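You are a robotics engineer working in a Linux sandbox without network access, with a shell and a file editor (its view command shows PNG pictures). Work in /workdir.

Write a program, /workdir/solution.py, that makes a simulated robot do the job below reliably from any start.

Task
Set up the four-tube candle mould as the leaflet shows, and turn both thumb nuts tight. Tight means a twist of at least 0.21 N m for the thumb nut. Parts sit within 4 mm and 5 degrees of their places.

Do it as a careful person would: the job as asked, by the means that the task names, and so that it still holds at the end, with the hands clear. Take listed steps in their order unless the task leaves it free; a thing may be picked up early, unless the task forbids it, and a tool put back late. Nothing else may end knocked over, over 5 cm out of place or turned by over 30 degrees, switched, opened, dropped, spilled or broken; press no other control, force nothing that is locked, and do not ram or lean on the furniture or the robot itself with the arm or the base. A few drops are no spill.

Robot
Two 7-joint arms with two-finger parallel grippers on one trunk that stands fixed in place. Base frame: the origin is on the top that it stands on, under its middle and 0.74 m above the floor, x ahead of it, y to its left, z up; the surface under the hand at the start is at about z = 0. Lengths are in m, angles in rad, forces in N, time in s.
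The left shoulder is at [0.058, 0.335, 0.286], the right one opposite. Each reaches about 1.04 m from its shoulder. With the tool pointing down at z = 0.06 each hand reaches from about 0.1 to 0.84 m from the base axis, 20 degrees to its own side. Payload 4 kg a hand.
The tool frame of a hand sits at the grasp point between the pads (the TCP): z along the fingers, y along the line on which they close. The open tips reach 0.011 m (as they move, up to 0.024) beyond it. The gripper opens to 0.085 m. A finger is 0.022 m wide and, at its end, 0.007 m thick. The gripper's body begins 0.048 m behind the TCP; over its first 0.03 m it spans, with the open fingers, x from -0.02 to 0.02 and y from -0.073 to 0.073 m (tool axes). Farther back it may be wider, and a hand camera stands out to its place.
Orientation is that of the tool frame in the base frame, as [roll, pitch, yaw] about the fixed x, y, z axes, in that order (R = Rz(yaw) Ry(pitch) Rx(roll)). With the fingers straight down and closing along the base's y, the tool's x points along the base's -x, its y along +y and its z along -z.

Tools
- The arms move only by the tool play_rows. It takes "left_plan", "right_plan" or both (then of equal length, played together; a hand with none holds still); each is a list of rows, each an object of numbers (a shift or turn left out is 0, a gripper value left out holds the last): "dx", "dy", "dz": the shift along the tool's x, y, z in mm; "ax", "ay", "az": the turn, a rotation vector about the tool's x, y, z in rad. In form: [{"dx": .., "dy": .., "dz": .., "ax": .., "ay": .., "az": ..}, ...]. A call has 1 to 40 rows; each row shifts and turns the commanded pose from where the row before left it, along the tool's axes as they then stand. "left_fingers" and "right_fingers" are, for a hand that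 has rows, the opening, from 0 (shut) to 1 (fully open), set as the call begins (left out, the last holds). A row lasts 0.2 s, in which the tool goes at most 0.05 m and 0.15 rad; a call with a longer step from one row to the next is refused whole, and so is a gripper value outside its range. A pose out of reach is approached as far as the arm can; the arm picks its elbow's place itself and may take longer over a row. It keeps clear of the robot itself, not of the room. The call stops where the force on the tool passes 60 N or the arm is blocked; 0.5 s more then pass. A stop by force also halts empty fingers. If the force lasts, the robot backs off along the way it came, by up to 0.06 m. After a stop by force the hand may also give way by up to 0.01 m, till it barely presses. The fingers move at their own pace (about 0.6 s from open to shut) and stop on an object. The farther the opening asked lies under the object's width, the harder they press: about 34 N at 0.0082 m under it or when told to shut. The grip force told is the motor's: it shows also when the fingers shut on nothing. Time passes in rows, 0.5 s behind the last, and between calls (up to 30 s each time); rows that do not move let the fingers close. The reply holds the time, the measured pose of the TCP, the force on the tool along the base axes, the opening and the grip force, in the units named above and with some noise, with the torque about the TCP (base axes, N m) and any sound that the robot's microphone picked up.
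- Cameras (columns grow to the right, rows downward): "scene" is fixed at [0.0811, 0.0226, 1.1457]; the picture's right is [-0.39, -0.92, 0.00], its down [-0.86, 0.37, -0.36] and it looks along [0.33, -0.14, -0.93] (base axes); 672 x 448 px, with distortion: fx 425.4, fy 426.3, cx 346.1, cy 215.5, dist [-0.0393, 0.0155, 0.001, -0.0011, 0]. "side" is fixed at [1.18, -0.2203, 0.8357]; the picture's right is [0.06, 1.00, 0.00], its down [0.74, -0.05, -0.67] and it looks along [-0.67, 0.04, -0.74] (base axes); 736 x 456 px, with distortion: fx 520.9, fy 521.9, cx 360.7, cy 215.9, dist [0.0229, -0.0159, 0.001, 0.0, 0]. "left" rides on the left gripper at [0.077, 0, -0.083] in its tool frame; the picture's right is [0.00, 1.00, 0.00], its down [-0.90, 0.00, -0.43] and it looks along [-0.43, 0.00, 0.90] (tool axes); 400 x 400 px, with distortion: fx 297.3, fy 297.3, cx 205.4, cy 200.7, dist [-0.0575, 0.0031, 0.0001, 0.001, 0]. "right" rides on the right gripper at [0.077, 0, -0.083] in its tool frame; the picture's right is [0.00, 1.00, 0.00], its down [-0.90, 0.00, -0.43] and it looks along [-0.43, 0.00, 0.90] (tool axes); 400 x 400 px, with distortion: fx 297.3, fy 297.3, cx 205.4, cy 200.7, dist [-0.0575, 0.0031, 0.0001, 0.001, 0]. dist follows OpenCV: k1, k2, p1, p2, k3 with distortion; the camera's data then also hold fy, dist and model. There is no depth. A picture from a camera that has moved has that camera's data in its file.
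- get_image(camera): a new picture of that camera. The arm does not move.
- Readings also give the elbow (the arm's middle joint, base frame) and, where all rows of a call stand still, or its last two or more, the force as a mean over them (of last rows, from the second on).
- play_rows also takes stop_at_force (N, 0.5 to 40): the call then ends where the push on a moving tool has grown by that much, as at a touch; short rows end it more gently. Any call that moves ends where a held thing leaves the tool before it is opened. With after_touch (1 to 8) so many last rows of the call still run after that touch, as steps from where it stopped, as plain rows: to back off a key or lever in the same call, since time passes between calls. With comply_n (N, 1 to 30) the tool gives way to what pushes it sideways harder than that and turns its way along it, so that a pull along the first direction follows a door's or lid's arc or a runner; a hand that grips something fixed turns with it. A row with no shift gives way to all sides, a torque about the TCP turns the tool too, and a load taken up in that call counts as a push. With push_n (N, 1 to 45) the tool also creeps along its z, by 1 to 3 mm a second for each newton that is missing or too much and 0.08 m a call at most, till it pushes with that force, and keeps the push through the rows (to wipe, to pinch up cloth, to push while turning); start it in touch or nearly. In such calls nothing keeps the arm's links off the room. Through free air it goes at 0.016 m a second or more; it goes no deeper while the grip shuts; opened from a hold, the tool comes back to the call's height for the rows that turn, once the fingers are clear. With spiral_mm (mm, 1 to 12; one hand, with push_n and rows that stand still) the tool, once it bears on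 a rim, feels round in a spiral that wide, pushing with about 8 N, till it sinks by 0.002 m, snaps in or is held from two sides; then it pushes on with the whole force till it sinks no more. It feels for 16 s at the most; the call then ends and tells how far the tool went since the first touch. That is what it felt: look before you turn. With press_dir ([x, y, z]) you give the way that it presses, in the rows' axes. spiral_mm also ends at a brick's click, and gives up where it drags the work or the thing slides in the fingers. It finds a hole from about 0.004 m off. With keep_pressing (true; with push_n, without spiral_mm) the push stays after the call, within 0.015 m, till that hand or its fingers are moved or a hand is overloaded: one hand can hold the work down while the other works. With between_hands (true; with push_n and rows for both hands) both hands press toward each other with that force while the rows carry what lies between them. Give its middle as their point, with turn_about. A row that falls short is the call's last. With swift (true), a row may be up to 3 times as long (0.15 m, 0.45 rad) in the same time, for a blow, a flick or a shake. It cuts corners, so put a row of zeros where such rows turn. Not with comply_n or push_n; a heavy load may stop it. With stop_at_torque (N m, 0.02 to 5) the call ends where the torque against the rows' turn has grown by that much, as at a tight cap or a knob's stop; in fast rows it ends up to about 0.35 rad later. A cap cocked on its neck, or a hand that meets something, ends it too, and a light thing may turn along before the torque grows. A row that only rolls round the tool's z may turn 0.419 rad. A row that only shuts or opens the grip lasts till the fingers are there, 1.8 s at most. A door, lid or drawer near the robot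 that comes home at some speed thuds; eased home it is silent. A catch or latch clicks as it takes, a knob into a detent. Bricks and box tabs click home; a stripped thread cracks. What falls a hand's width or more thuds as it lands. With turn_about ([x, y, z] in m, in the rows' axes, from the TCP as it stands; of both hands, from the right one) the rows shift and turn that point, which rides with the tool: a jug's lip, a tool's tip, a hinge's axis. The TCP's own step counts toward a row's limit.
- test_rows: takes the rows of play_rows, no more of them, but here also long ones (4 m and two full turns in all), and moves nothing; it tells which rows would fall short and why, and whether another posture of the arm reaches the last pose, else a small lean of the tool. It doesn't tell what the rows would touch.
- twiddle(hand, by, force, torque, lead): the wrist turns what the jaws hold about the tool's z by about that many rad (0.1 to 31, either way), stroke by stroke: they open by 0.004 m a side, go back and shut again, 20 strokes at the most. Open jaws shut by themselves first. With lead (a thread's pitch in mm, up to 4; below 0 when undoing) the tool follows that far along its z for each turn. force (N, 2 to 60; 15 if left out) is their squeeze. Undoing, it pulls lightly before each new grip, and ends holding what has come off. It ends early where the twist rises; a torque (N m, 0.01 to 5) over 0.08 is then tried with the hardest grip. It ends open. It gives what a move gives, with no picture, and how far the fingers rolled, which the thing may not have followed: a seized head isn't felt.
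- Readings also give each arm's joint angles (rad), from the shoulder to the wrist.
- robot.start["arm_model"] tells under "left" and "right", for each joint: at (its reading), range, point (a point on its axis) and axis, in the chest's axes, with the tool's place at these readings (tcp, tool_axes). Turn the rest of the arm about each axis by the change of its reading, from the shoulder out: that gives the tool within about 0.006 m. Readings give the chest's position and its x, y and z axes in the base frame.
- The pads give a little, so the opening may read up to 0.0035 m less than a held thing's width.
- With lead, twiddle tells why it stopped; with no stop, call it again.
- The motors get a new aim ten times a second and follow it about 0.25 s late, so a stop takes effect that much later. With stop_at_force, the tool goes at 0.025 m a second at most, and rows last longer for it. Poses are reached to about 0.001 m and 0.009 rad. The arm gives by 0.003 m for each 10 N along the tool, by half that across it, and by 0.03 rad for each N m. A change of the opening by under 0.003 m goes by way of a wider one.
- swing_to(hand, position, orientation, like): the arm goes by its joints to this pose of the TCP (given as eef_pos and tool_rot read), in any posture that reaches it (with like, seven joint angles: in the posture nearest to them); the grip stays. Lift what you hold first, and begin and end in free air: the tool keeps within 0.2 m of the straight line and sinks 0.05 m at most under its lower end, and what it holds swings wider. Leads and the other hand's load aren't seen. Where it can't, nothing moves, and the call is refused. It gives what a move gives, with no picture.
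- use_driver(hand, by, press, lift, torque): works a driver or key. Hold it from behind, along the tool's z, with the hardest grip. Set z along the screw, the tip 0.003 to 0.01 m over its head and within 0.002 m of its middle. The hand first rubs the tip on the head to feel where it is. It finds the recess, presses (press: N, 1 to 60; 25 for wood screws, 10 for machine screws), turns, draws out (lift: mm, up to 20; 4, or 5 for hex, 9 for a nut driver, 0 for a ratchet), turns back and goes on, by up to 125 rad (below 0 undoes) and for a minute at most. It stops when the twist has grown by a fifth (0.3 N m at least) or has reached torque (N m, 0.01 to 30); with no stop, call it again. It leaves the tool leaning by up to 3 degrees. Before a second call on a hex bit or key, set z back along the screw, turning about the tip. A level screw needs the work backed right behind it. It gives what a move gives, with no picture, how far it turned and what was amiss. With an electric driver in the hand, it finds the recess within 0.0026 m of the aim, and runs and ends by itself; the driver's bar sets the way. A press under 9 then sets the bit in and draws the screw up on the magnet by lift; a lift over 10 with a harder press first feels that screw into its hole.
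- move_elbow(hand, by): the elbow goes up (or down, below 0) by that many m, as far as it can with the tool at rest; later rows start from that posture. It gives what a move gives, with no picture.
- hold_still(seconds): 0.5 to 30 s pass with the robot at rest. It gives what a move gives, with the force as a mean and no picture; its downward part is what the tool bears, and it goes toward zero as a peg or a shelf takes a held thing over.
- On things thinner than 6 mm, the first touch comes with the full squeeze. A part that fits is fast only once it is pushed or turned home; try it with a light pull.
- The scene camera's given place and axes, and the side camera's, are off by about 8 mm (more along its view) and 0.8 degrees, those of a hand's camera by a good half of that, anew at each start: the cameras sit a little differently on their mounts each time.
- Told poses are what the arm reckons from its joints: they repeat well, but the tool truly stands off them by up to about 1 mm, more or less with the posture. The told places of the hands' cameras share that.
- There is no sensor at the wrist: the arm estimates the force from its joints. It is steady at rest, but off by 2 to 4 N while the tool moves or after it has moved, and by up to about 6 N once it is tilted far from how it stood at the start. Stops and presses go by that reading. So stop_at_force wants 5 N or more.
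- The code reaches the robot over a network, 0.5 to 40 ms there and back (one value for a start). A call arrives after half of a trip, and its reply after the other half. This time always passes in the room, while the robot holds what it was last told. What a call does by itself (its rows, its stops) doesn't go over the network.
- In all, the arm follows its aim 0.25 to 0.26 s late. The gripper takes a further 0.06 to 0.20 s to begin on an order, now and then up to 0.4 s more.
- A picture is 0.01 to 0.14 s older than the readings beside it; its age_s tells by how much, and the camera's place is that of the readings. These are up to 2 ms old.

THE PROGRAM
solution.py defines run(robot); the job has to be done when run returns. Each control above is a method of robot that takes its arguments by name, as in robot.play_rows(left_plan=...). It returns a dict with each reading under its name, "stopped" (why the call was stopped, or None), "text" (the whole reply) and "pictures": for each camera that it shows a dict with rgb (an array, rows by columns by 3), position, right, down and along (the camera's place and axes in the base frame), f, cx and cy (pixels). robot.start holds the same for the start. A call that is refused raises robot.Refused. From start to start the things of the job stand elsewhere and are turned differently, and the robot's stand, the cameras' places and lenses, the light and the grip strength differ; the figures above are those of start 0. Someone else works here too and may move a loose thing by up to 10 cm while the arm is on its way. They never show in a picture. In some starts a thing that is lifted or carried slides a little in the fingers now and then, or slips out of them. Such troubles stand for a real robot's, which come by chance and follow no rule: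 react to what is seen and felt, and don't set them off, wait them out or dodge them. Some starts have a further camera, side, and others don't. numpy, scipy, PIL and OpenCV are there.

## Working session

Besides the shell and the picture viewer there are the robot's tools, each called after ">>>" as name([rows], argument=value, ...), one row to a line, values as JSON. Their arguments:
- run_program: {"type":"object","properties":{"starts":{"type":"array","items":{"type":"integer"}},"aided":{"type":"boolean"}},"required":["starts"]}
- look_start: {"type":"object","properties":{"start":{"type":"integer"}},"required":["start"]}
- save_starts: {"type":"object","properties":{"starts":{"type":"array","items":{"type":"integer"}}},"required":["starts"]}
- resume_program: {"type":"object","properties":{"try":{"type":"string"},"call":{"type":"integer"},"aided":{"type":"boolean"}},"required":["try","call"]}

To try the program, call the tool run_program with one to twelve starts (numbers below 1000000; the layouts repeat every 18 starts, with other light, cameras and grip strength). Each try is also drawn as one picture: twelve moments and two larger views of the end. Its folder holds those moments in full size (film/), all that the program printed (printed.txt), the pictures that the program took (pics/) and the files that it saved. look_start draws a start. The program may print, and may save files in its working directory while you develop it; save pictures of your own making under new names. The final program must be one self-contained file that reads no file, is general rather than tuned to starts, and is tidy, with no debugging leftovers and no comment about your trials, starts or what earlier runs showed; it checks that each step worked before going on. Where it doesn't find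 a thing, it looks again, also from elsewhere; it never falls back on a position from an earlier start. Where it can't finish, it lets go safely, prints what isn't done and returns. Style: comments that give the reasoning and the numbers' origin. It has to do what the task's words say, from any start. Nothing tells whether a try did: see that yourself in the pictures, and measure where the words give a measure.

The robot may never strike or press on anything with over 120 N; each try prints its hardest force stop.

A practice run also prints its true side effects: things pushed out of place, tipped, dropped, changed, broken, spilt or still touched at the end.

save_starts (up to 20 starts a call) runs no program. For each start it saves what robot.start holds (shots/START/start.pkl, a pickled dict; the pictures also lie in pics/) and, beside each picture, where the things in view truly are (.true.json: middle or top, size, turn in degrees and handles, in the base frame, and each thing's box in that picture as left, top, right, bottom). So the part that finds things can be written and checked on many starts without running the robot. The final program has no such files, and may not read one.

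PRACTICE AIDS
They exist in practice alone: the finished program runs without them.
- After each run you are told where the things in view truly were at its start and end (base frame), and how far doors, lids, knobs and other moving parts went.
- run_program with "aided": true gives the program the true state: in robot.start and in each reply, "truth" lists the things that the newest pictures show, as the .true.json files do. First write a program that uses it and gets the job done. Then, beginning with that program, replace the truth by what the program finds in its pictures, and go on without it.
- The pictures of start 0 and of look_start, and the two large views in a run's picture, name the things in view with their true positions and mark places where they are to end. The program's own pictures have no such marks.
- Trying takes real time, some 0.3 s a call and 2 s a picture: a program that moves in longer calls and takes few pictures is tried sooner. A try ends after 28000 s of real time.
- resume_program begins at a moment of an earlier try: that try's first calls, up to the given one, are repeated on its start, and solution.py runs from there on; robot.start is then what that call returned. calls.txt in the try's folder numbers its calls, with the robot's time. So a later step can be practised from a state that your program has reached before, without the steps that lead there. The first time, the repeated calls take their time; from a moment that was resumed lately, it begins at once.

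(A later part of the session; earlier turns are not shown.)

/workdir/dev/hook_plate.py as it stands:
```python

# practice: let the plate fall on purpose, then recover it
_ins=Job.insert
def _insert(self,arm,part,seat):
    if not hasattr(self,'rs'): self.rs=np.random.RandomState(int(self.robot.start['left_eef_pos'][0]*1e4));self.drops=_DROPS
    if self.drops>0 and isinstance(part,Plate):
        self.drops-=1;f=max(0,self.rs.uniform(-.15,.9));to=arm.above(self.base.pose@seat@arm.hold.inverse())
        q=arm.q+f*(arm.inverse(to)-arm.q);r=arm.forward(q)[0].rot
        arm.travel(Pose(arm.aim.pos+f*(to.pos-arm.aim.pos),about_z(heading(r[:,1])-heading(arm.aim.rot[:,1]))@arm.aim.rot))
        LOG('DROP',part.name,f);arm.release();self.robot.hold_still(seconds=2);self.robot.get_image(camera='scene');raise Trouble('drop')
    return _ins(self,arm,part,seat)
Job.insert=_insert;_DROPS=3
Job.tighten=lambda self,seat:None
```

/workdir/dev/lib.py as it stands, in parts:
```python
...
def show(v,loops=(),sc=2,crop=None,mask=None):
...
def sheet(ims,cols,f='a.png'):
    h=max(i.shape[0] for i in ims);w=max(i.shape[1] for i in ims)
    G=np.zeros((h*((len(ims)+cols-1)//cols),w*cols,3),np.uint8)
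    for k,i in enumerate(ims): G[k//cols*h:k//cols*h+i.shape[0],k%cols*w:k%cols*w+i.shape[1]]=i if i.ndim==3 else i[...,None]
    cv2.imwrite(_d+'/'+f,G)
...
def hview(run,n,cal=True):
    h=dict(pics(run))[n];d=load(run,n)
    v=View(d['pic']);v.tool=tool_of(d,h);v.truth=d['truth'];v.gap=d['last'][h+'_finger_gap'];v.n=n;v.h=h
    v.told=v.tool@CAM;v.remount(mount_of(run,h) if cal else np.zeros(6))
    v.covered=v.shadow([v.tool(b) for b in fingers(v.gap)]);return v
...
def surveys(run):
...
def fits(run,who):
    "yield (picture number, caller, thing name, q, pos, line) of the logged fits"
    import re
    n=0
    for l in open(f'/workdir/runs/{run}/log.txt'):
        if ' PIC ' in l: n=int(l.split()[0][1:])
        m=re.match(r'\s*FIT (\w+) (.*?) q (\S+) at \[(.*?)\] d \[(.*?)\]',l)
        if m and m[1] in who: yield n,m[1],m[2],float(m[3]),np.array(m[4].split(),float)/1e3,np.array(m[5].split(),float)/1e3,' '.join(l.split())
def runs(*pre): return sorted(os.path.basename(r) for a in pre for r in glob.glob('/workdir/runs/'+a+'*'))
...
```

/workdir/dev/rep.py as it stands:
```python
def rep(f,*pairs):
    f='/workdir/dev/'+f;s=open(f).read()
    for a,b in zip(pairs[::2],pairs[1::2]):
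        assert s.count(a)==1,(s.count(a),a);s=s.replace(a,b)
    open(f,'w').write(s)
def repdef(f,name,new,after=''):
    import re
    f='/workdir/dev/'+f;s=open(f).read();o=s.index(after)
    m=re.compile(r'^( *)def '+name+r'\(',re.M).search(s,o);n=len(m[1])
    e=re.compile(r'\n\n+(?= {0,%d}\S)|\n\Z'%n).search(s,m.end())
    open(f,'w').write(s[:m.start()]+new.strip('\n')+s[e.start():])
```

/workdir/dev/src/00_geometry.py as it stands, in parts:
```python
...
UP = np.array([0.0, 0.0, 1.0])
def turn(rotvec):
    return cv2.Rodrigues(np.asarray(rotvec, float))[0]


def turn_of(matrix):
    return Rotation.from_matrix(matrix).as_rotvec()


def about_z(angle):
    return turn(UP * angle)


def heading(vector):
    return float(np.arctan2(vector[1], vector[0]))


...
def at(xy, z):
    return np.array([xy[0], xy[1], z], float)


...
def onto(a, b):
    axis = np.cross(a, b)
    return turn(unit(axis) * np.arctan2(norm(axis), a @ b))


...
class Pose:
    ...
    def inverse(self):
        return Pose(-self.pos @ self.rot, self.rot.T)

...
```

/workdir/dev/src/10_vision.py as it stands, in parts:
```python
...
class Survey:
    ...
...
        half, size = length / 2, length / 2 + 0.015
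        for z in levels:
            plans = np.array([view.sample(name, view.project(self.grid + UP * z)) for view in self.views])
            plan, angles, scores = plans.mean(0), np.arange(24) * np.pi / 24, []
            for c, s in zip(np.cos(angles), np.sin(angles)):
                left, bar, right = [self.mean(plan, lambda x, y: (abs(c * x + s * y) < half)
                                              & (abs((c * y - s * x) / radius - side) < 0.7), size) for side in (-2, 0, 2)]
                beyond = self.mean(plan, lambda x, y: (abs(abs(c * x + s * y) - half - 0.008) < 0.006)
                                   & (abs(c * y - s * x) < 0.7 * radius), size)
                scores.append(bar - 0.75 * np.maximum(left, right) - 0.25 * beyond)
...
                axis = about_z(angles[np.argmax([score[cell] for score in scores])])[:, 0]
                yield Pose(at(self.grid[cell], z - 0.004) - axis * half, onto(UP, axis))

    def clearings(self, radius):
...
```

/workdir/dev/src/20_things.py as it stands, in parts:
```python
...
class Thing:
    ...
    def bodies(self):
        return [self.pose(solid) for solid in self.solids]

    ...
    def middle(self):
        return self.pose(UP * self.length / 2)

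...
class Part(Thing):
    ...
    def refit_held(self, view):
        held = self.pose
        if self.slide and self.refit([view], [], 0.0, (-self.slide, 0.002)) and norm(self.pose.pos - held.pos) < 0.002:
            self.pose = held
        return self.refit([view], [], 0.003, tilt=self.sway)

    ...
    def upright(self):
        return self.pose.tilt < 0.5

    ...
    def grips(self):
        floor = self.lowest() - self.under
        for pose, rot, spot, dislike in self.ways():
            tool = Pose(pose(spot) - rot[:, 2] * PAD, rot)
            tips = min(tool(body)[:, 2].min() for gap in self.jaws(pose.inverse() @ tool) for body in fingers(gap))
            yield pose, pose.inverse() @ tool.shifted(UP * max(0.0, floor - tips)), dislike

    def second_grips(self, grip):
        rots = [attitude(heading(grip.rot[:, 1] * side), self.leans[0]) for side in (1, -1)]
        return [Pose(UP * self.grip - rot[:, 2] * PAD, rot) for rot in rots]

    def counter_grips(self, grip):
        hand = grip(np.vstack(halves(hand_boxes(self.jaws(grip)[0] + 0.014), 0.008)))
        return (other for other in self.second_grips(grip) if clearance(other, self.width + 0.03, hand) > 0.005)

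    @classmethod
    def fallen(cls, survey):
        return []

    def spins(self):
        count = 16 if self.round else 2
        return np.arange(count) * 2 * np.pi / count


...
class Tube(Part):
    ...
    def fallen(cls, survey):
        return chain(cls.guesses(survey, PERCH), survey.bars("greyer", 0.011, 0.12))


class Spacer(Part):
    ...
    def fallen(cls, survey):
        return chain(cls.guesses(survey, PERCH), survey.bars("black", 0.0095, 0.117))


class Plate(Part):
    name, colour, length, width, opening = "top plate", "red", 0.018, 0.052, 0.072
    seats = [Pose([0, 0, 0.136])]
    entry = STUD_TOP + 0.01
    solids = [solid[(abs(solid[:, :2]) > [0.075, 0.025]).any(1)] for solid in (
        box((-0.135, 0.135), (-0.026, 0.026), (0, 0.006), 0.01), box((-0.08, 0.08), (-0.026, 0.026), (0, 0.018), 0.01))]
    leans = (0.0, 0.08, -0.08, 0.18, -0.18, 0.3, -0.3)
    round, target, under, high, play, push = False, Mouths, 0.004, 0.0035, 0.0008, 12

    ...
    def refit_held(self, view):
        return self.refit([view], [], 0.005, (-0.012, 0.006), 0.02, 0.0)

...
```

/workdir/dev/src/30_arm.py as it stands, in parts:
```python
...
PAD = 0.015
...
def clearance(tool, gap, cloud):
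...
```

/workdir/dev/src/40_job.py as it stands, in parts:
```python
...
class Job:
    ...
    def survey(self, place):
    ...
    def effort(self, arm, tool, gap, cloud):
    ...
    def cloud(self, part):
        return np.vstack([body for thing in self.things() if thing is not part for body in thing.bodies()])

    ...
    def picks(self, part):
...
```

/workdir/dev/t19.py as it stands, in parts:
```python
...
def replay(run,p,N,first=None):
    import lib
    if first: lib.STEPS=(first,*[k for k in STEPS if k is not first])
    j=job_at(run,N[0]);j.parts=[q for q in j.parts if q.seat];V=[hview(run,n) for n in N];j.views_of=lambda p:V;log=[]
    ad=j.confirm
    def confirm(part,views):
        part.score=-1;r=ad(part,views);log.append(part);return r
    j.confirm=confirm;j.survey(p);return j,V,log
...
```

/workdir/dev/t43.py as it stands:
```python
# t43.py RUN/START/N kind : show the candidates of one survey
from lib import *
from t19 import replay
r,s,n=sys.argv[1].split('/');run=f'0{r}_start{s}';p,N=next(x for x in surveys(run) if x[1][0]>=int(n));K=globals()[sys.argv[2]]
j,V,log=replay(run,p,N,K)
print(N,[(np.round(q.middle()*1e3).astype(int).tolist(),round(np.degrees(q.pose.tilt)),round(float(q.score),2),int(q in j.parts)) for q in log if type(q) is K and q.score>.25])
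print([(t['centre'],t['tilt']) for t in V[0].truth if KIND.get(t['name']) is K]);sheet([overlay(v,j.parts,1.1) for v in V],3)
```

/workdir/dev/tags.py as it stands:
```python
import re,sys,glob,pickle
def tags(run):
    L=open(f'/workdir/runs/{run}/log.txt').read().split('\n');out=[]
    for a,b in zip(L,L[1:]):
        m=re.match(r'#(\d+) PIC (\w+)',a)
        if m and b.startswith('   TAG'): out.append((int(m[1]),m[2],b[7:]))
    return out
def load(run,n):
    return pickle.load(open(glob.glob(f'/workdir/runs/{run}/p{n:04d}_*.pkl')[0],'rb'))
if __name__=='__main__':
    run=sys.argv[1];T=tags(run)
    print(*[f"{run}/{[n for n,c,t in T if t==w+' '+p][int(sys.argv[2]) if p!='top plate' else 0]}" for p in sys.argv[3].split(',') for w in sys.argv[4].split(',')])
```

```bash
cd /workdir/dev; export OMP_NUM_THREADS=1; wc -l src/*; cat > t58.py <<'E'
# in-hand plate fits
from lib import *
for run in runs(*sys.argv[1:]):
    F=[f for f in fits(run,('refit_held',)) if f[2]=='top plate'];o=[]
    for n,p in sorted({f[0]:f[4] for f in F}.items()):
        v=hview(run,n);T=[t for t in v.truth or [] if t['name']=='top plate']
        q=Plate(Pose(p,about_z(heading(v.tool.rot[:,1])+np.pi/2)));P=q.pose;q.refit_held(v);d=P.inverse()@q.pose
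        if len(o)<3 or (T and 1<T[0]['tilt']<90): o.append('q%.2f roll %.1f pitch %.1f x%.1f z%.1f (t%d)'%(q.score,*np.degrees(turn_of(d.rot))[:2],d.pos[0]*1e3,d.pos[2]*1e3,T[0]['tilt'] if T else -1))
    if o: print(run[9:],' | '.join(o[:5]))
E
python3 t58.py 022 023; python3 t43.py 20/209/228 Spacer | tail -12 | cut -c1-150
```

```text
  120 src/00_geometry.py
  270 src/10_vision.py
  385 src/20_things.py
  259 src/30_arm.py
  525 src/40_job.py
 1559 total
300 q0.85 roll 0.1 pitch 0.2 x-0.3 z-0.5 (t0) | q0.84 roll -0.3 pitch -0.1 x-0.4 z-0.5 (t0) | q0.83 roll 0.1 pitch -0.1 x-0.3 z-0.4 (t0)
301 q0.85 roll -0.1 pitch -0.0 x-0.3 z-0.5 (t0) | q0.86 roll 0.1 pitch 0.1 x-0.2 z-0.4 (t0) | q0.86 roll 0.0 pitch 0.1 x-0.3 z-0.3 (t0)
302 q0.84 roll 0.1 pitch 0.1 x-0.6 z-1.0 (t0) | q0.83 roll 0.0 pitch 0.4 x-0.7 z-1.0 (t0) | q0.82 roll 0.0 pitch 0.3 x-0.5 z-0.8 (t0)
303 q0.85 roll -0.1 pitch -0.0 x-0.5 z-0.8 (t0) | q0.86 roll 0.1 pitch 0.2 x-0.4 z-0.8 (t0) | q0.84 roll -0.1 pitch 0.2 x-0.5 z-0.8 (t0)
304 q0.86 roll -0.4 pitch 0.2 x-0.3 z-0.4 (t0) | q0.84 roll -0.3 pitch 0.3 x-0.3 z-0.4 (t0) | q0.86 roll -0.5 pitch 0.3 x-0.3 z-0.4 (t0)
305 q0.86 roll -0.0 pitch 0.1 x0.2 z0.2 (t0) | q0.82 roll -0.1 pitch 0.1 x0.2 z0.2 (t0) | q0.80 roll 0.2 pitch -0.1 x0.2 z0.3 (t0)
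306 q0.85 roll -0.1 pitch 0.2 x-0.2 z-0.2 (t0) | q0.78 roll -0.1 pitch 0.1 x-0.0 z-0.1 (t0) | q0.84 roll -0.3 pitch 0.1 x-0.0 z-0.1 (t0)
307 q0.86 roll -0.1 pitch 0.2 x-1.0 z-1.5 (t0) | q0.78 roll 0.4 pitch 0.2 x-0.9 z-1.4 (t0) | q0.86 roll 0.4 pitch 0.2 x-0.9 z-1.4 (t0)
308 q0.85 roll -0.2 pitch 0.0 x1.7 z2.7 (t0) | q0.85 roll -0.5 pitch -0.3 x1.9 z2.8 (t0) | q0.80 roll -0.6 pitch -0.3 x2.7 z2.8 (t0) | q0.47 roll -0.1 pitch -1.6 x-1.0 z-0.1 (t6) | q0.50 roll -0.0 pitch -1.2 x0.1 z1.7 (t5)
310 q0.88 roll 0.1 pitch 0.1 x-0.2 z-0.3 (t0) | q0.87 roll -0.2 pitch -0.2 x-0.2 z-0.4 (t0) | q0.88 roll -0.3 pitch -0.2 x-0.2 z-0.3 (t0)
311 q0.86 roll -0.2 pitch 0.1 x-0.2 z-0.4 (t0) | q0.86 roll -0.3 pitch 0.0 x-0.2 z-0.3 (t0) | q0.87 roll -0.2 pitch 0.2 x-0.2 z-0.4 (t0)
306 q0.86 roll 0.0 pitch -0.1 x-0.0 z-0.1 (t180) | q0.85 roll 2.6 pitch 0.1 x-0.0 z-0.2 (t177) | q0.87 roll 2.5 pitch 0.2 x0.0 z-0.0 (t177)
308 q0.85 roll -0.2 pitch -0.1 x0.1 z0.2 (t0) | q0.84 roll 0.1 pitch -0.2 x0.2 z0.2 (t0) | q0.81 roll 0.2 pitch -0.2 x0.1 z0.2 (t0)
317 q0.79 roll -0.2 pitch 0.5 x-0.2 z-0.4 (t1) | q0.86 roll -1.5 pitch 0.1 x-0.0 z-0.2 (t1) | q0.86 roll -1.6 pitch 0.1 x-0.1 z-0.2 (t1)
[228, 230, 232] [([173, 179, 68], 0, 0.96, 0), ([173, 179, 68], 0, 0.96, 1), ([223, 160, 20], 92, 0.45, 0), ([228, 159, 25], 97, 0.45, 0)]
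[([0.227, 0.166, 0.038], 111), ([0.173, 0.18, 0.068], 0)]
```

```bash
cd /workdir/dev; export OMP_NUM_THREADS=1; python3 - <<'E'
from rep import *
rep('src/10_vision.py','''                axis = about_z(angles[np.argmax([score[cell] for score in scores])])[:, 0]
                yield Pose(at(self.grid[cell], z - 0.004) - axis * half, onto(UP, axis))
''','''                yaw = angles[np.argmax([score[cell] for score in scores])]
                slope = np.arcsin(np.clip((z - 0.02) / half, 0, 0.7))
                for pitch in {0.0, slope, -slope}:
                    yield Pose(at(self.grid[cell], z - 0.004), about_z(yaw) @ turn([0, pitch, 0]))
''')
f='src/20_things.py'
repdef(f,'fallen','''
    def fallen(cls, survey):
        for bar, roll in product(survey.bars("red", 0.026, 0.27, (0.012, 0.045, 0.09, 0.16), 1), range(8)):
            yield bar @ Pose(np.zeros(3), turn([0.11 + roll * np.pi / 4, 0, 0])) @ Pose(-UP * 0.006)
''','class Plate')
rep(f,'survey.bars("greyer", 0.011, 0.12))','map(cls.along, survey.bars("greyer", 0.011, 0.12)))',
'survey.bars("black", 0.0095, 0.117))','map(cls.along, survey.bars("black", 0.0095, 0.117)))',
'''    def spins(self):''','''    @classmethod
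    def along(cls, bar):
        return bar @ Pose([-cls.length / 2, 0, 0], turn([0, np.pi / 2, 0]))

    def spins(self):''')
E
python3 t56.py | awk '{print $1,$2,$6,$7}' | tr '\n' ';'; echo; for k in tube spacer; do python3 t37.py $k | tr ';' '\n' | awk -v k=$k '{n++} /NOPLAN|MISS/{s=s $0 ";"} END{print k, n-1, s}'; done; python3 t24.py 0 1 2 3 4 5 6 7 8 9 10 11 12 13 14 15 16 17 | cut -c1-200 | grep -c -e "--"; python3 t24.py 0 | cut -c1-400; sed -i 's/_DROPS=3/_DROPS=2/' hook_plate.py; ./build hook_plate.py
```

```text
0 t180 q0.98 t179;1 t180 q0.98 t178;2 t0 q0.97 t2;3 t0 q0.96 t0;4 t0 q0.96 t0;5 t0 q0.96 t1;6 t158 q0.97 t162;7 t178 q0.98 t178;8 t11 q0.97 t10;9 t2 q0.97 t3;10 t180 q0.98 t179;11 t1 q0.97 t0;12 t12 q0.97 t10;13 t96 q0.94 t98;14 t0 q0.97 t1;15 t11 q0.95 t11;16 t0 q0.96 t0;17 t0 q0.96 t2;18 t175 q0.96 t177;19 t178 q0.95 t175;20 t99 q0.98 t100;21 t12 q0.97 t10;22 t179 q0.98 t176;
tube 20  19/201/367 MISS; 20/209/250 MISS;
spacer 11  20/209/228 NOPLAN;
0
0 Pr2 Pr2 Pr2 Pr3 Tr2 Tr3 Tr2 Tr4 Sr2 Sr2 Pr0 Nr0l Nl0l 2s
```

```bash
cd /workdir/dev; export OMP_NUM_THREADS=1; python3 t43.py 20/209/250 Tube | cut -c1-400; python3 t43.py 19/201/367 Tube | cut -c1-400; python3 - <<'E'
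from lib import *
from t19 import replay
run='020_start209';p,N=next(s for s in surveys(run) if s[1][0]==228);j,V,log=replay(run,p,N,Spacer)
print([(q.name,np.round(q.middle()*1e3),round(np.degrees(q.pose.tilt))) for q in j.parts if not q.seat])
q=next(q for q in j.parts if type(q) is Spacer and not q.upright());print(len(j.picks(q)),len(list(q.grips())))
around=np.vstack([j.cloud(q)]+q.bodies());R=[]
for pose,g,d in q.grips():
    t=pose@g
    if clearance(t,q.opening,around)>.001: R.append((round(d,1),round(clearance(t,q.opening,around)*1e3),round(g(UP*PAD)[2]*1e3),[round(float(j.effort(a,t,q.opening,around)),1) for a in j.arms],len(list(q.counter_grips(g)))))
print(R)
ims=[]
for r,n in (('020_start209',250),('019_start201',367)):
    N=next(s for s in surveys(r) if s[1][0]==n)[1];ims+=[show(hview(r,k),[],1) for k in N]
sheet(ims,3)
E
```

```text
[250, 252, 254] [([319, -240, 60], 0, 0.82, 0), ([485, -87, 83], 0, 0.93, 0), ([315, 52, 17], 87, 0.65, 0), ([351, 76, 16], 90, 0.38, 0), ([669, -181, 18], 90, 0.63, 1), ([316, 53, 20], 96, 0.79, 0), ([326, 54, 51], 133, 0.51, 0), ([318, 51, 35], 68, 0.65, 1), ([286, -182, 36], 109, 0.31, 0), ([286, -182, 36], 71, 0.28, 0), ([339, 123, 36], 90, 0.38, 0), ([339, 123, 36], 109, 0.34, 0), ([339, 123,
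[([0.316, 0.053, 0.014], 90), ([0.772, -0.249, 0.069], 0), ([0.668, -0.181, 0.022], 90), ([0.485, -0.088, 0.083], 0)]
[367, 369, 371] [([518, 17, 84], 0, 0.91, 0), ([443, -69, 83], 0, 0.93, 0), ([468, -40, 83], 0, 0.92, 0), ([602, -108, 22], 99, 0.35, 0), ([286, 89, 16], 90, 0.34, 0), ([600, -108, 25], 102, 0.44, 0), ([600, -108, 24], 100, 0.37, 0), ([388, 180, 36], 90, 0.32, 0), ([388, 180, 36], 109, 0.28, 0), ([388, 180, 36], 71, 0.42, 0), ([306, 93, 36], 90, 0.36, 0), ([306, 93, 36], 109, 0.41, 0), ([306, 93, 
[([0.468, -0.04, 0.083], 0), ([0.443, -0.069, 0.083], 0), ([0.518, 0.017, 0.083], 0), ([0.601, -0.107, 0.019], 95)]
[('spacer sleeve', array([173., 179.,  68.]), 0), ('top plate', array([311., 176.,  30.]), 0), ('spacer sleeve', array([227., 165.,  40.]), 112)]
98 180
[(np.float64(0.5), 4, 32, [inf, 2.8], 2), (np.float64(1.0), 10, 15, [inf, 0.2], 2), (np.float64(2.1), 3, 50, [4.6, inf], 2), (np.float64(3.2), 7, 15, [2.1, 1.0], 2), (np.float64(3.2), 4, 15, [3.5, 2.4], 2), (np.float64(0.9), 7, 50, [inf, 0.4], 2), (np.float64(1.4), 3, 32, [inf, 4.6], 2), (np.float64(2.0), 10, 15, [inf, 0.4], 2), (np.float64(4.1), 7, 15, [1.8, 0.7], 2), (np.float64(3.0), 5, 50, [2.9, 2.4], 2), (np.float64(3.6), 2, 32, [8.5, 8.1], 2), (np.float64(4.1), 1, 15, [9.9, 9.6], 2), (np.float64(4.1), 8, 15, [inf, inf], 2), (np.float64(1.8), 6, 50, [inf, 1.2], 2), (np.float64(2.3), 1, 32, [inf, 9.5], 2), (np.float64(2.8), 8, 15, [inf, 0.9], 2), (np.float64(5.0), 9, 15, [1.5, 0.5], 2), (np.float64(3.9), 3, 50, [5.2, inf], 2), (np.float64(4.5), 2, 32, [8.6, inf], 2), (np.float64(5.0), 2, 15, [7.2, inf], 2), (np.float64(0.0), 7, 50, [inf, 1.0], 2), (np.float64(0.5), 4, 32, [2.6, 3.6], 2), (np.float64(1.0), 10, 15, [0.0, 1.0], 2), (np.float64(2.1), 3, 50, [3.7, inf], 2), (np.float64(3.2), 7, 15,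 [1.1, 1.7], 2), (np.float64(2.1), 4, 50, [3.2, inf], 2), (np.float64(2.7), 2, 32, [7.4, inf], 2), (np.float64(3.2), 4, 15, [2.5, inf], 2), (np.float64(2.0), 4, 15, [inf, 3.6], 2), (np.float64(4.1), 8, 15, [inf, inf], 2), (np.float64(4.1), 2, 15, [inf, inf], 2), (np.float64(0.9), 7, 50, [0.0, 0.7], 2), (np.float64(1.4), 3, 32, [4.2, 4.9], 2), (np.float64(2.0), 10, 15, [0.0, 0.7], 2), (np.float64(4.1), 7, 15, [0.5, 1.2], 2), (np.float64(3.0), 5, 50, [1.7, 2.1], 2), (np.float64(3.6), 2, 32, [7.2, 7.6], 2), (np.float64(4.1), 1, 15, [8.6, 9.0], 2), (np.float64(1.8), 6, 50, [0.2, 0.8], 2), (np.float64(2.3), 1, 32, [8.5, 9.0], 2), (np.float64(2.8), 8, 15, [0.0, 0.5], 2), (np.float64(5.0), 9, 15, [0.1, 0.7], 2), (np.float64(3.9), 3, 50, [3.8, 4.1], 2), (np.float64(4.5), 2, 32, [7.2, 7.4], 2), (np.float64(5.0), 2, 15, [5.7, 6.0], 2), (np.float64(0.0), 4, 50, [inf, 3.9], 0), (np.float64(0.9), 10, 50, [0.0, 0.7], 0), (np.float64(1.4), 2, 32, [5.3, 6.1], 0), (np.float64(3.0), 10, 50, [0.1, 0.6], 0), (np.float64(3.6), 2, 32, [7.5, 7.9], 0), (np.float64(3.0), 7, 50, [0.5, 1.3], 0), (np.float64(1.8), 4, 50, [2.2, 2.7], 0), (np.float64(2.3), 2, 32, [5.2, 5.7], 0), (np.float64(3.9), 4, 50, [2.3, 2.6], 0), (np.float64(4.5), 5, 33, [1.4, 1.8], 0), (np.float64(3.9), 4, 50, [2.3, 3.0], 0), (np.float64(0.9), 5, 50, [inf, 1.6], 0), (np.float64(3.0), 1, 50, [10.4, 9.7], 0), (np.float64(3.0), 7, 50, [1.8, 0.7], 0), (np.float64(1.8), 4, 50, [inf, 3.1], 0), (np.float64(2.3), 2, 32, [inf, 6.1], 0), (np.float64(3.9), 4, 50, [3.7, inf], 0), (np.float64(4.5), 4, 33, [3.4, inf], 0), (np.float64(3.9), 4, 50, [3.7, 2.7], 0)]
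```

View /workdir/dev/a.png

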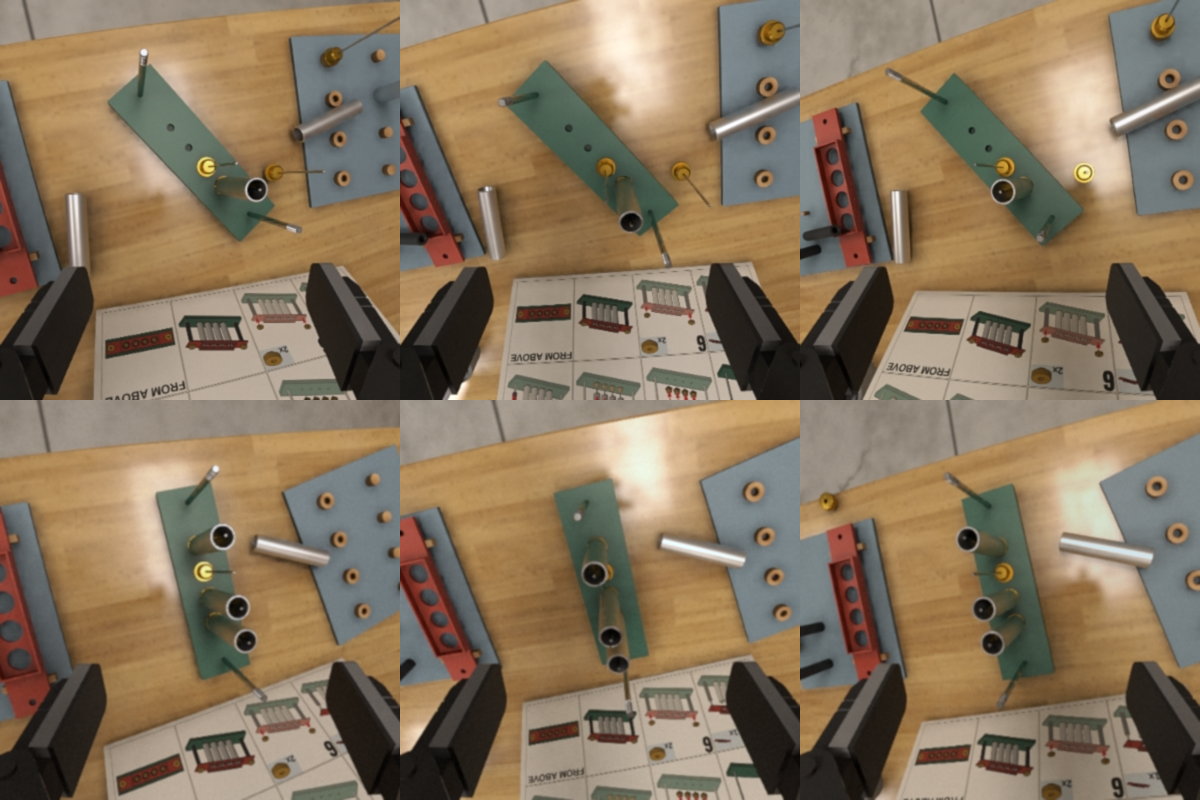

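```bash
cd /workdir/dev; wc -l src/*; cat src/00_geometry* src/10_vision*
```

```text
  120 src/00_geometry.py
  272 src/10_vision.py
  387 src/20_things.py
  259 src/30_arm.py
  525 src/40_job.py
 1563 total
from contextlib import suppress
from itertools import chain, product

import cv2
import numpy as np
from scipy.spatial.transform import Rotation

UP = np.array([0.0, 0.0, 1.0])


def turn(rotvec):
    return cv2.Rodrigues(np.asarray(rotvec, float))[0]


def turn_of(matrix):
    return Rotation.from_matrix(matrix).as_rotvec()


def about_z(angle):
    return turn(UP * angle)


def heading(vector):
    return float(np.arctan2(vector[1], vector[0]))


def wrap(angle, period=2 * np.pi):
    return (angle + period / 2) % period - period / 2


def norm(vector):
    return float(np.linalg.norm(vector))


def unit(vector):
    return vector / (np.linalg.norm(vector, axis=-1, keepdims=True) + 1e-12)


def at(xy, z):
    return np.array([xy[0], xy[1], z], float)


def apart(a, b):
    return float(np.hypot(a[0] - b[0], a[1] - b[1]))


def onto(a, b):
    axis = np.cross(a, b)
    return turn(unit(axis) * np.arctan2(norm(axis), a @ b))


def attitude(azimuth, lean=0.0):
    return about_z(azimuth) @ turn([0, -lean, 0]) @ np.diag([1.0, -1.0, -1.0])


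class Trouble(Exception):
    pass


class Refusal(Trouble):
    pass


class Pose:
    def __init__(self, pos, rot=np.eye(3)):
        self.pos, self.rot = np.array(pos, float), rot

    def __call__(self, points):
        return np.asarray(points) @ self.rot.T + self.pos

    def __matmul__(self, other):
        return Pose(self(other.pos), self.rot @ other.rot)

    def inverse(self):
        return Pose(-self.pos @ self.rot, self.rot.T)

    def shifted(self, by):
        return Pose(self.pos + by, self.rot)

    def at_height(self, z):
        return Pose(at(self.pos, z), self.rot)

    def nudged(self, by, pivot=0.0):
        rot = turn(by[3:6]) @ self.rot
        return Pose(self.pos + by[:3] + (self.axis - rot[:, 2]) * pivot, rot)

    @property
    def axis(self):
        return self.rot[:, 2]

    @property
    def tilt(self):
        return float(np.arccos(np.clip(self.rot[2, 2], -1, 1)))

    @property
    def yaw(self):
        return heading(self.rot[:, 0])


def circle(radius, z, x=0.0, n=36):
    angle = np.arange(n) * 2 * np.pi / n
    return np.stack([x + radius * np.cos(angle), radius * np.sin(angle), np.full(n, z)], 1)


def ticks(low, high, step):
    return np.linspace(low, high, int(np.ceil((high - low) / step)) + 1)


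def stretches(loop, keep):
    order = np.roll(np.arange(len(loop)), -keep.argmin())
    pieces = np.split(order, np.flatnonzero(np.diff(keep[order])) + 1)
    return [loop[piece] for piece in pieces if keep[piece[0]] and len(piece) > 2]


def drum(radius, low, high, x=0.0):
    return np.vstack([circle(radius, z, x) for z in ticks(low, high, 0.01)])


def box(xs, ys, zs, step=1.0):
    return np.stack(np.meshgrid(*[ticks(*ends, step) for ends in (xs, ys, zs)]), -1).reshape(-1, 3)


GAMMA = 1.5
BLEED = 0.5
WOOD = np.array([172, 135, 87], np.float32)


def balanced(rgb):
    rgb = cv2.GaussianBlur(np.asarray(rgb, np.float32), (0, 0), 0.6) + 6
    pixels = rgb[::3, ::3].reshape(-1, 3)
    red, green, blue = np.log(pixels / WOOD).T
    wood = pixels[(abs(red - green) < 0.14) & (abs(blue - green) < 0.15) & (abs(green) < 0.6)]
    return rgb * WOOD / np.median(wood, 0) if len(wood) > 0.03 * len(pixels) else rgb


class View:
    def __init__(self, picture):
        self.lens = np.array([[picture["f"], 0, picture["cx"]],
                              [0, picture.get("fy", picture["f"]), picture["cy"]], [0, 0, 1.0]])
        self.dist = np.array(picture.get("dist", np.zeros(5)), float)
        axes = np.array([picture["right"], picture["down"], picture["along"]]).T
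        self.told = self.camera = Pose(picture["position"], Rotation.from_matrix(axes).as_matrix())
        self.tool = None
        self.rgb = balanced(picture["rgb"])
        self.covered = np.zeros(self.rgb.shape[:2], np.uint8)
        red, green, blue = np.moveaxis(self.rgb, 2, 0)
        r, b = np.log(red / green), np.log(blue / green)
        colours = {
            "green": np.minimum(-r - 0.55 * b, 0.1 - r) / 0.2 - 0.3,
            "red": (r + 0.55 * b) / 0.4 - 0.1,
            "blue": np.minimum(b + 0.14, 0.04 - r) / 0.12,
            "brass": np.min([-b - 1.6 * r, -2 * b - 0.5, 4 * r], 0) / 0.24 - 0.35,
            "wood": np.min([r - 0.08, 0.5 - r, -0.2 - b, 0.75 + b], 0) / 0.1,
            "grey": np.min([r + 0.06, 0.24 - r, 0.32 + b, (green - 85) / 400], 0) / 0.07,
            "black": (100 - self.rgb.max(2)) / 35,
        }
        self.maps = {name: np.clip(share, 0, 1) for name, share in colours.items()}
        light = (self.rgb / 135) ** GAMMA * (135 / GAMMA)
        red, green, blue = np.moveaxis(light, 2, 0)
        redder = (red - 1.27 ** GAMMA * green) / 40
        broad = cv2.medianBlur(self.rgb.clip(0, 255).astype(np.uint8), 9)
        self.maps["thinner"] = np.linalg.norm(self.rgb - broad, axis=2) / 20
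        self.maps.update(greener=(0.8 ** GAMMA * green - red) / 40, redder=redder, unred=-redder,
                         unyellow=(1.2 * blue - green) / 40, brassier=-b - 1.6 * r,
                         greyer=-4 * np.clip(np.hypot(r - 0.04, b + 0.04), 0.06, 0.3), hue=4 * np.dstack([r, b]),
                         faint=0.02 + green / 1000, lighter=green / 50, darker=-green / 50, any=light / 80)

    def remount(self, mount):
        self.camera = self.told @ Pose(mount[:3], turn(mount[3:]))

    def project(self, points):
        local = (np.asarray(points) - self.camera.pos) @ self.camera.rot
        depth = np.maximum(local[..., 2], 1e-3)
        x, y = local[..., 0] / depth, local[..., 1] / depth
        k1, k2, p1, p2, k3 = self.dist
        rr = np.minimum(x * x + y * y, 1.5)
        gain = 1 + rr * (k1 + rr * (k2 + rr * k3)) + 2 * np.clip(p1 * y + p2 * x, -0.01, 0.01)
        return np.stack([x * gain + p2 * rr, y * gain + p1 * rr], -1) * np.diag(self.lens)[:2] + self.lens[:2, 2]

    def on_level(self, pixels, z):
        flat = cv2.undistortPoints(np.asarray(pixels, float).reshape(-1, 1, 2), self.lens, self.dist)[:, 0]
        rays = unit(np.column_stack([flat, np.ones(len(flat))]) @ self.camera.rot.T)
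        return self.camera.pos + rays * (z - self.camera.pos[2]) / np.minimum(rays[:, 2:], -0.05)

    def sample(self, name, pixels):
        image, grid = self.maps[name], np.asarray(pixels, np.float32)
        values = cv2.remap(image, grid.reshape(len(grid), -1, 2), None, cv2.INTER_LINEAR,
                           borderMode=cv2.BORDER_REPLICATE)
        return values.reshape(grid.shape[:-1] + image.shape[2:])

    def shadow(self, solids):
        mask = np.zeros_like(self.covered)
        for solid in solids:
            hull = cv2.convexHull(np.clip(self.project(solid), -8000, 8000).round().astype(np.int32))
            cv2.fillConvexPoly(mask, hull, 1)
        return cv2.dilate(mask, np.ones((5, 5), np.uint8))

    def shows(self, pixels, hidden=0):
        height, width = self.covered.shape
        u, v = np.moveaxis(np.asarray(pixels).round().astype(int), -1, 0)
        inside = (u > 2) & (u < width - 3) & (v > 2) & (v < height - 3)
        return inside & ((self.covered | hidden)[v.clip(0, height - 1), u.clip(0, width - 1)] == 0)

    def outline(self, pose, solid):
        pixels = self.project(pose(solid)).astype(np.float32)
        hull = cv2.convexHull(pixels, clockwise=True, returnPoints=False)[:, 0]
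        hull = np.append(hull, hull[0])
        way = np.append(0, np.cumsum(np.linalg.norm(np.diff(pixels[hull], axis=0), axis=1)))
        marks = np.linspace(0, way[-1], int(np.clip(way[-1] / 3, 24, 200)), endpoint=False)
        return np.stack([np.interp(marks, way, coordinate) for coordinate in solid[hull].T], 1)

    def match(self, pose, edge, name, reach, hidden):
        pixels = self.project(pose(edge))
        along = unit(np.gradient(pixels, axis=0))
        outward = np.stack([-along[:, 1], along[:, 0]], 1)
        steps = np.arange(-reach - 1.5, reach + 1.6, 0.25)
        profile = self.sample(name, pixels[:, None] + outward[:, None] * steps[:, None])
        fall, steps = profile[:, :-8] - profile[:, 8:], steps[4:-4]
        if fall.ndim == 3:
            fall = np.linalg.norm(fall, axis=2)
        rows, best = np.arange(len(edge)), fall[:, 2:-2].argmax(1) + 2
        before, peak, after = fall[rows, best - 2], fall[rows, best], fall[rows, best + 2]
        vertex = 0.25 * (before - after) / np.minimum(before + after - 2 * peak, -1e-6)
        offset = steps[best] + np.clip(vertex, -0.5, 0.5)
        good = (hidden is None or self.shows(pixels, hidden)) & (peak > self.sample("faint", pixels))
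        found = (pixels + outward * offset[:, None])[good]
        return lambda pose: ((self.project(pose(edge[good])) - found) * outward[good]).sum(1)

    def agreement(self, points, name, shifts, hidden):
        along = unit(np.gradient(self.project(points), axis=0))
        outward = along[:, ::-1] * [-1, 1]
        pixels = self.project(points + shifts[:, None])
        across, beside = [self.sample(name, pixels - way) - self.sample(name, pixels + way) for way in (outward, along)]
        if across.ndim == 3:
            across, beside = np.linalg.norm(across, axis=2), np.linalg.norm(beside, axis=2)
        score = (across * abs(across) - beside ** 2) / (across ** 2 + beside ** 2 + self.sample("faint", pixels) ** 2)
        shown = self.shows(pixels, hidden)
        return np.array([(np.maximum(score, -0.3) * shown).sum(1), shown.sum(1)])

    def patches(self, name, z):
        mask = ((self.maps[name] > 0.5) & (self.covered == 0)).astype(np.uint8)
        mask = cv2.morphologyEx(mask, cv2.MORPH_CLOSE, np.ones((3, 3), np.uint8))
        for contour in cv2.findContours(mask, cv2.RETR_EXTERNAL, cv2.CHAIN_APPROX_NONE)[0]:
            if len(contour) >= 10:
                flat = self.on_level(contour, z)[:, :2].astype(np.float32)
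                middle, (length, width), angle = cv2.minAreaRect(flat)
                if length < width:
                    length, width, angle = width, length, angle + 90
                yield length, width, cv2.contourArea(flat), Pose(at(middle, z), about_z(np.radians(angle)))


def solve(residuals, x, slack, scale):
    for _ in range(2):
        now = residuals(x)
        jacobian = np.stack([(residuals(x + step) - now) * 1e3 for step in np.diag(slack) * 1e-3], 1)
        change = np.zeros(len(x))
        for _ in range(5):
            weight = 1 / (scale ** 2 + (now + jacobian @ change) ** 2 / 4)
            normal = jacobian.T @ (jacobian * weight[:, None]) + np.eye(len(x))
            change = -np.linalg.solve(normal, jacobian.T @ (weight * now) + x / slack)
        x = x + change * slack
    return x


def fit(views, edges, pose, slack, reaches, solids, pivot=0.0, shift=0.0, mount=None):
    slack = np.maximum([*slack, BLEED if mount is None else 0.1], 1e-7)
    x = np.zeros(len(slack))
    x[:3] = shift
    masks = [view.shadow(solids) for view in views]

    def residuals(x):
        if mount is not None:
            mount[:] = x[6:12]
            for view in views:
                view.remount(mount)
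        moved = pose.nudged(x, pivot)
        return np.concatenate([misses(moved) for misses in matches] + [misses(tool) for tool, misses in pads]) + x[-1]

    for reach in reaches:
        now = pose.nudged(x, pivot)
        matches = [view.match(now, edge, name, reach, hidden)
                   for view, hidden in zip(views, masks) for edge, name in edges(view, now)]
        pads = [(view.tool, view.match(view.tool, edge, "darker", 2 * reach - 1.5, None))
                for view in views for edge in PAD_EDGES if mount is not None]
        x = solve(residuals, x, slack, max(0.3, reach / 5))
        residuals(x)
    return pose.nudged(x, pivot)


def support(views, edges, pose, solids, shifts=np.zeros((1, 3))):
    sums = {}
    for view in views:
        hidden = view.shadow(solids)
        for edge, name in edges(view, pose):
            agreement = view.agreement(pose(edge), name, shifts, hidden)
            for key in (None, view, name):
                sums[key] = sums.get(key, 0) + agreement
    total, count = sums.pop(None)
    whole = np.maximum(total, 0) / np.maximum(count, 8)
    scores = np.array([(np.maximum(total, 0) + 6 * whole) / (count + 6) for total, count in sums.values()])
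    return np.sqrt(scores.min(0) * scores.mean(0))


class Survey:
    CELL, HALF = 0.0015, 0.27

    def __init__(self, views, middle):
        self.views, self.middle = views, middle
        span = np.arange(-self.HALF, self.HALF, self.CELL)
        self.grid = np.stack(np.meshgrid(span, span, [0.0]), -1)[:, :, 0] + at(middle, 0)
        self.pixels = {}

    def covers(self, point):
        return apart(point, self.middle) < self.HALF and all(view.shows(view.project(point)) for view in self.views)

    def plans(self, name, z):
        if z not in self.pixels:
            self.pixels[z] = [view.project(self.grid + UP * z) for view in self.views]
        return np.array([view.sample(name, pixels) * view.shows(pixels)
                         for view, pixels in zip(self.views, self.pixels[z])])

    def mean(self, plan, inside, size):
        span = np.arange(-int(size / self.CELL), int(size / self.CELL) + 1) * self.CELL
        kernel = inside(*np.meshgrid(span, span)).astype(np.float32)
        return cv2.filter2D(plan, -1, kernel / kernel.sum(), borderType=cv2.BORDER_CONSTANT)

    def ring(self, plan, inner, outer):
        return self.mean(plan, lambda x, y: (np.hypot(x, y) >= inner) & (np.hypot(x, y) <= outer), outer)

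    def peaks(self, score, least, spacing, most=8):
        score = score.astype(np.float32)
        for _ in range(most):
            _, best, _, (column, row) = cv2.minMaxLoc(score)
            if best < least:
                return
            cv2.circle(score, (column, row), int(spacing / self.CELL), -np.inf, -1)
            yield row, column

    def spots(self, score, least, spacing=0.022):
        return [self.grid[cell] for cell in self.peaks(score, least, spacing)]

    def middle_of(self, name, point, radius):
        normal, right = np.eye(3) * 1e-4, point * 1e-4
        for view in self.views:
            patch = box((-radius, radius), (-radius, radius), (0, 0), self.CELL) + point
            share = view.sample(name, view.project(patch)) + 1e-3
            ray = unit(share @ patch / share.sum() - view.camera.pos)
            across = (np.eye(3) - np.outer(ray, ray)) * share.mean() ** 2
            normal, right = normal + across, right + across @ view.camera.pos
        return np.linalg.solve(normal, right)

    def bars(self, name, radius, length, levels=(0.02, 0.04), most=5):
        half, size = length / 2, length / 2 + 0.015
        for z in levels:
            plans = np.array([view.sample(name, view.project(self.grid + UP * z)) for view in self.views])
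            plan, angles, scores = plans.mean(0), np.arange(24) * np.pi / 24, []
            for c, s in zip(np.cos(angles), np.sin(angles)):
                left, bar, right = [self.mean(plan, lambda x, y: (abs(c * x + s * y) < half)
                                              & (abs((c * y - s * x) / radius - side) < 0.7), size) for side in (-2, 0, 2)]
                beyond = self.mean(plan, lambda x, y: (abs(abs(c * x + s * y) - half - 0.008) < 0.006)
                                   & (abs(c * y - s * x) < 0.7 * radius), size)
                scores.append(bar - 0.75 * np.maximum(left, right) - 0.25 * beyond)
            for cell in self.peaks(np.max(scores, 0), 0.15, 0.04, most):
                yaw = angles[np.argmax([score[cell] for score in scores])]
                slope = np.arcsin(np.clip((z - 0.02) / half, 0, 0.7))
                for pitch in {0.0, slope, -slope}:
                    yield Pose(at(self.grid[cell], z - 0.004), about_z(yaw) @ turn([0, pitch, 0]))

    def clearings(self, radius):
        for name, z in (("wood", 0.0), ("blue", BOARD)):
            bare = (cv2.blur(self.plans(name, z).max(0), (3, 3)) > 0.5).astype(np.uint8)
            room = cv2.distanceTransform(np.pad(bare, 1), cv2.DIST_L2, 3)[1:-1, 1:-1] * self.CELL
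            yield from (at(spot, z) for spot in self.spots(room, radius, 0.08)[:5])


class Space:
    CELL, CORNER, SHAPE = 0.02, np.array([-0.3, -1.1, 0.01]), (75, 110, 15)

    def __init__(self):
        self.cells = np.moveaxis(np.indices(self.SHAPE), 0, -1) * self.CELL + self.CORNER
        self.free = np.zeros(self.SHAPE, bool)

    def carve(self, view):
        ground = np.max([view.maps[name] for name in ("wood", "blue", "green", "red", "brass")], 0) > 0.5
        size = int(0.07 * view.lens[0, 0] / view.camera.pos[2]) | 1
        other = cv2.medianBlur((~ground).astype(np.uint8), size)
        self.free |= view.shows(view.project(self.cells), other)

    def doubt(self, points):
        low = points[points[:, 2] < self.CELL * self.SHAPE[2]]
        cells = np.clip(((low - self.CORNER) / self.CELL).round().astype(int), 0, np.array(self.SHAPE) - 1)
        return (~self.free[tuple(cells.T)]).sum() / len(points)
```

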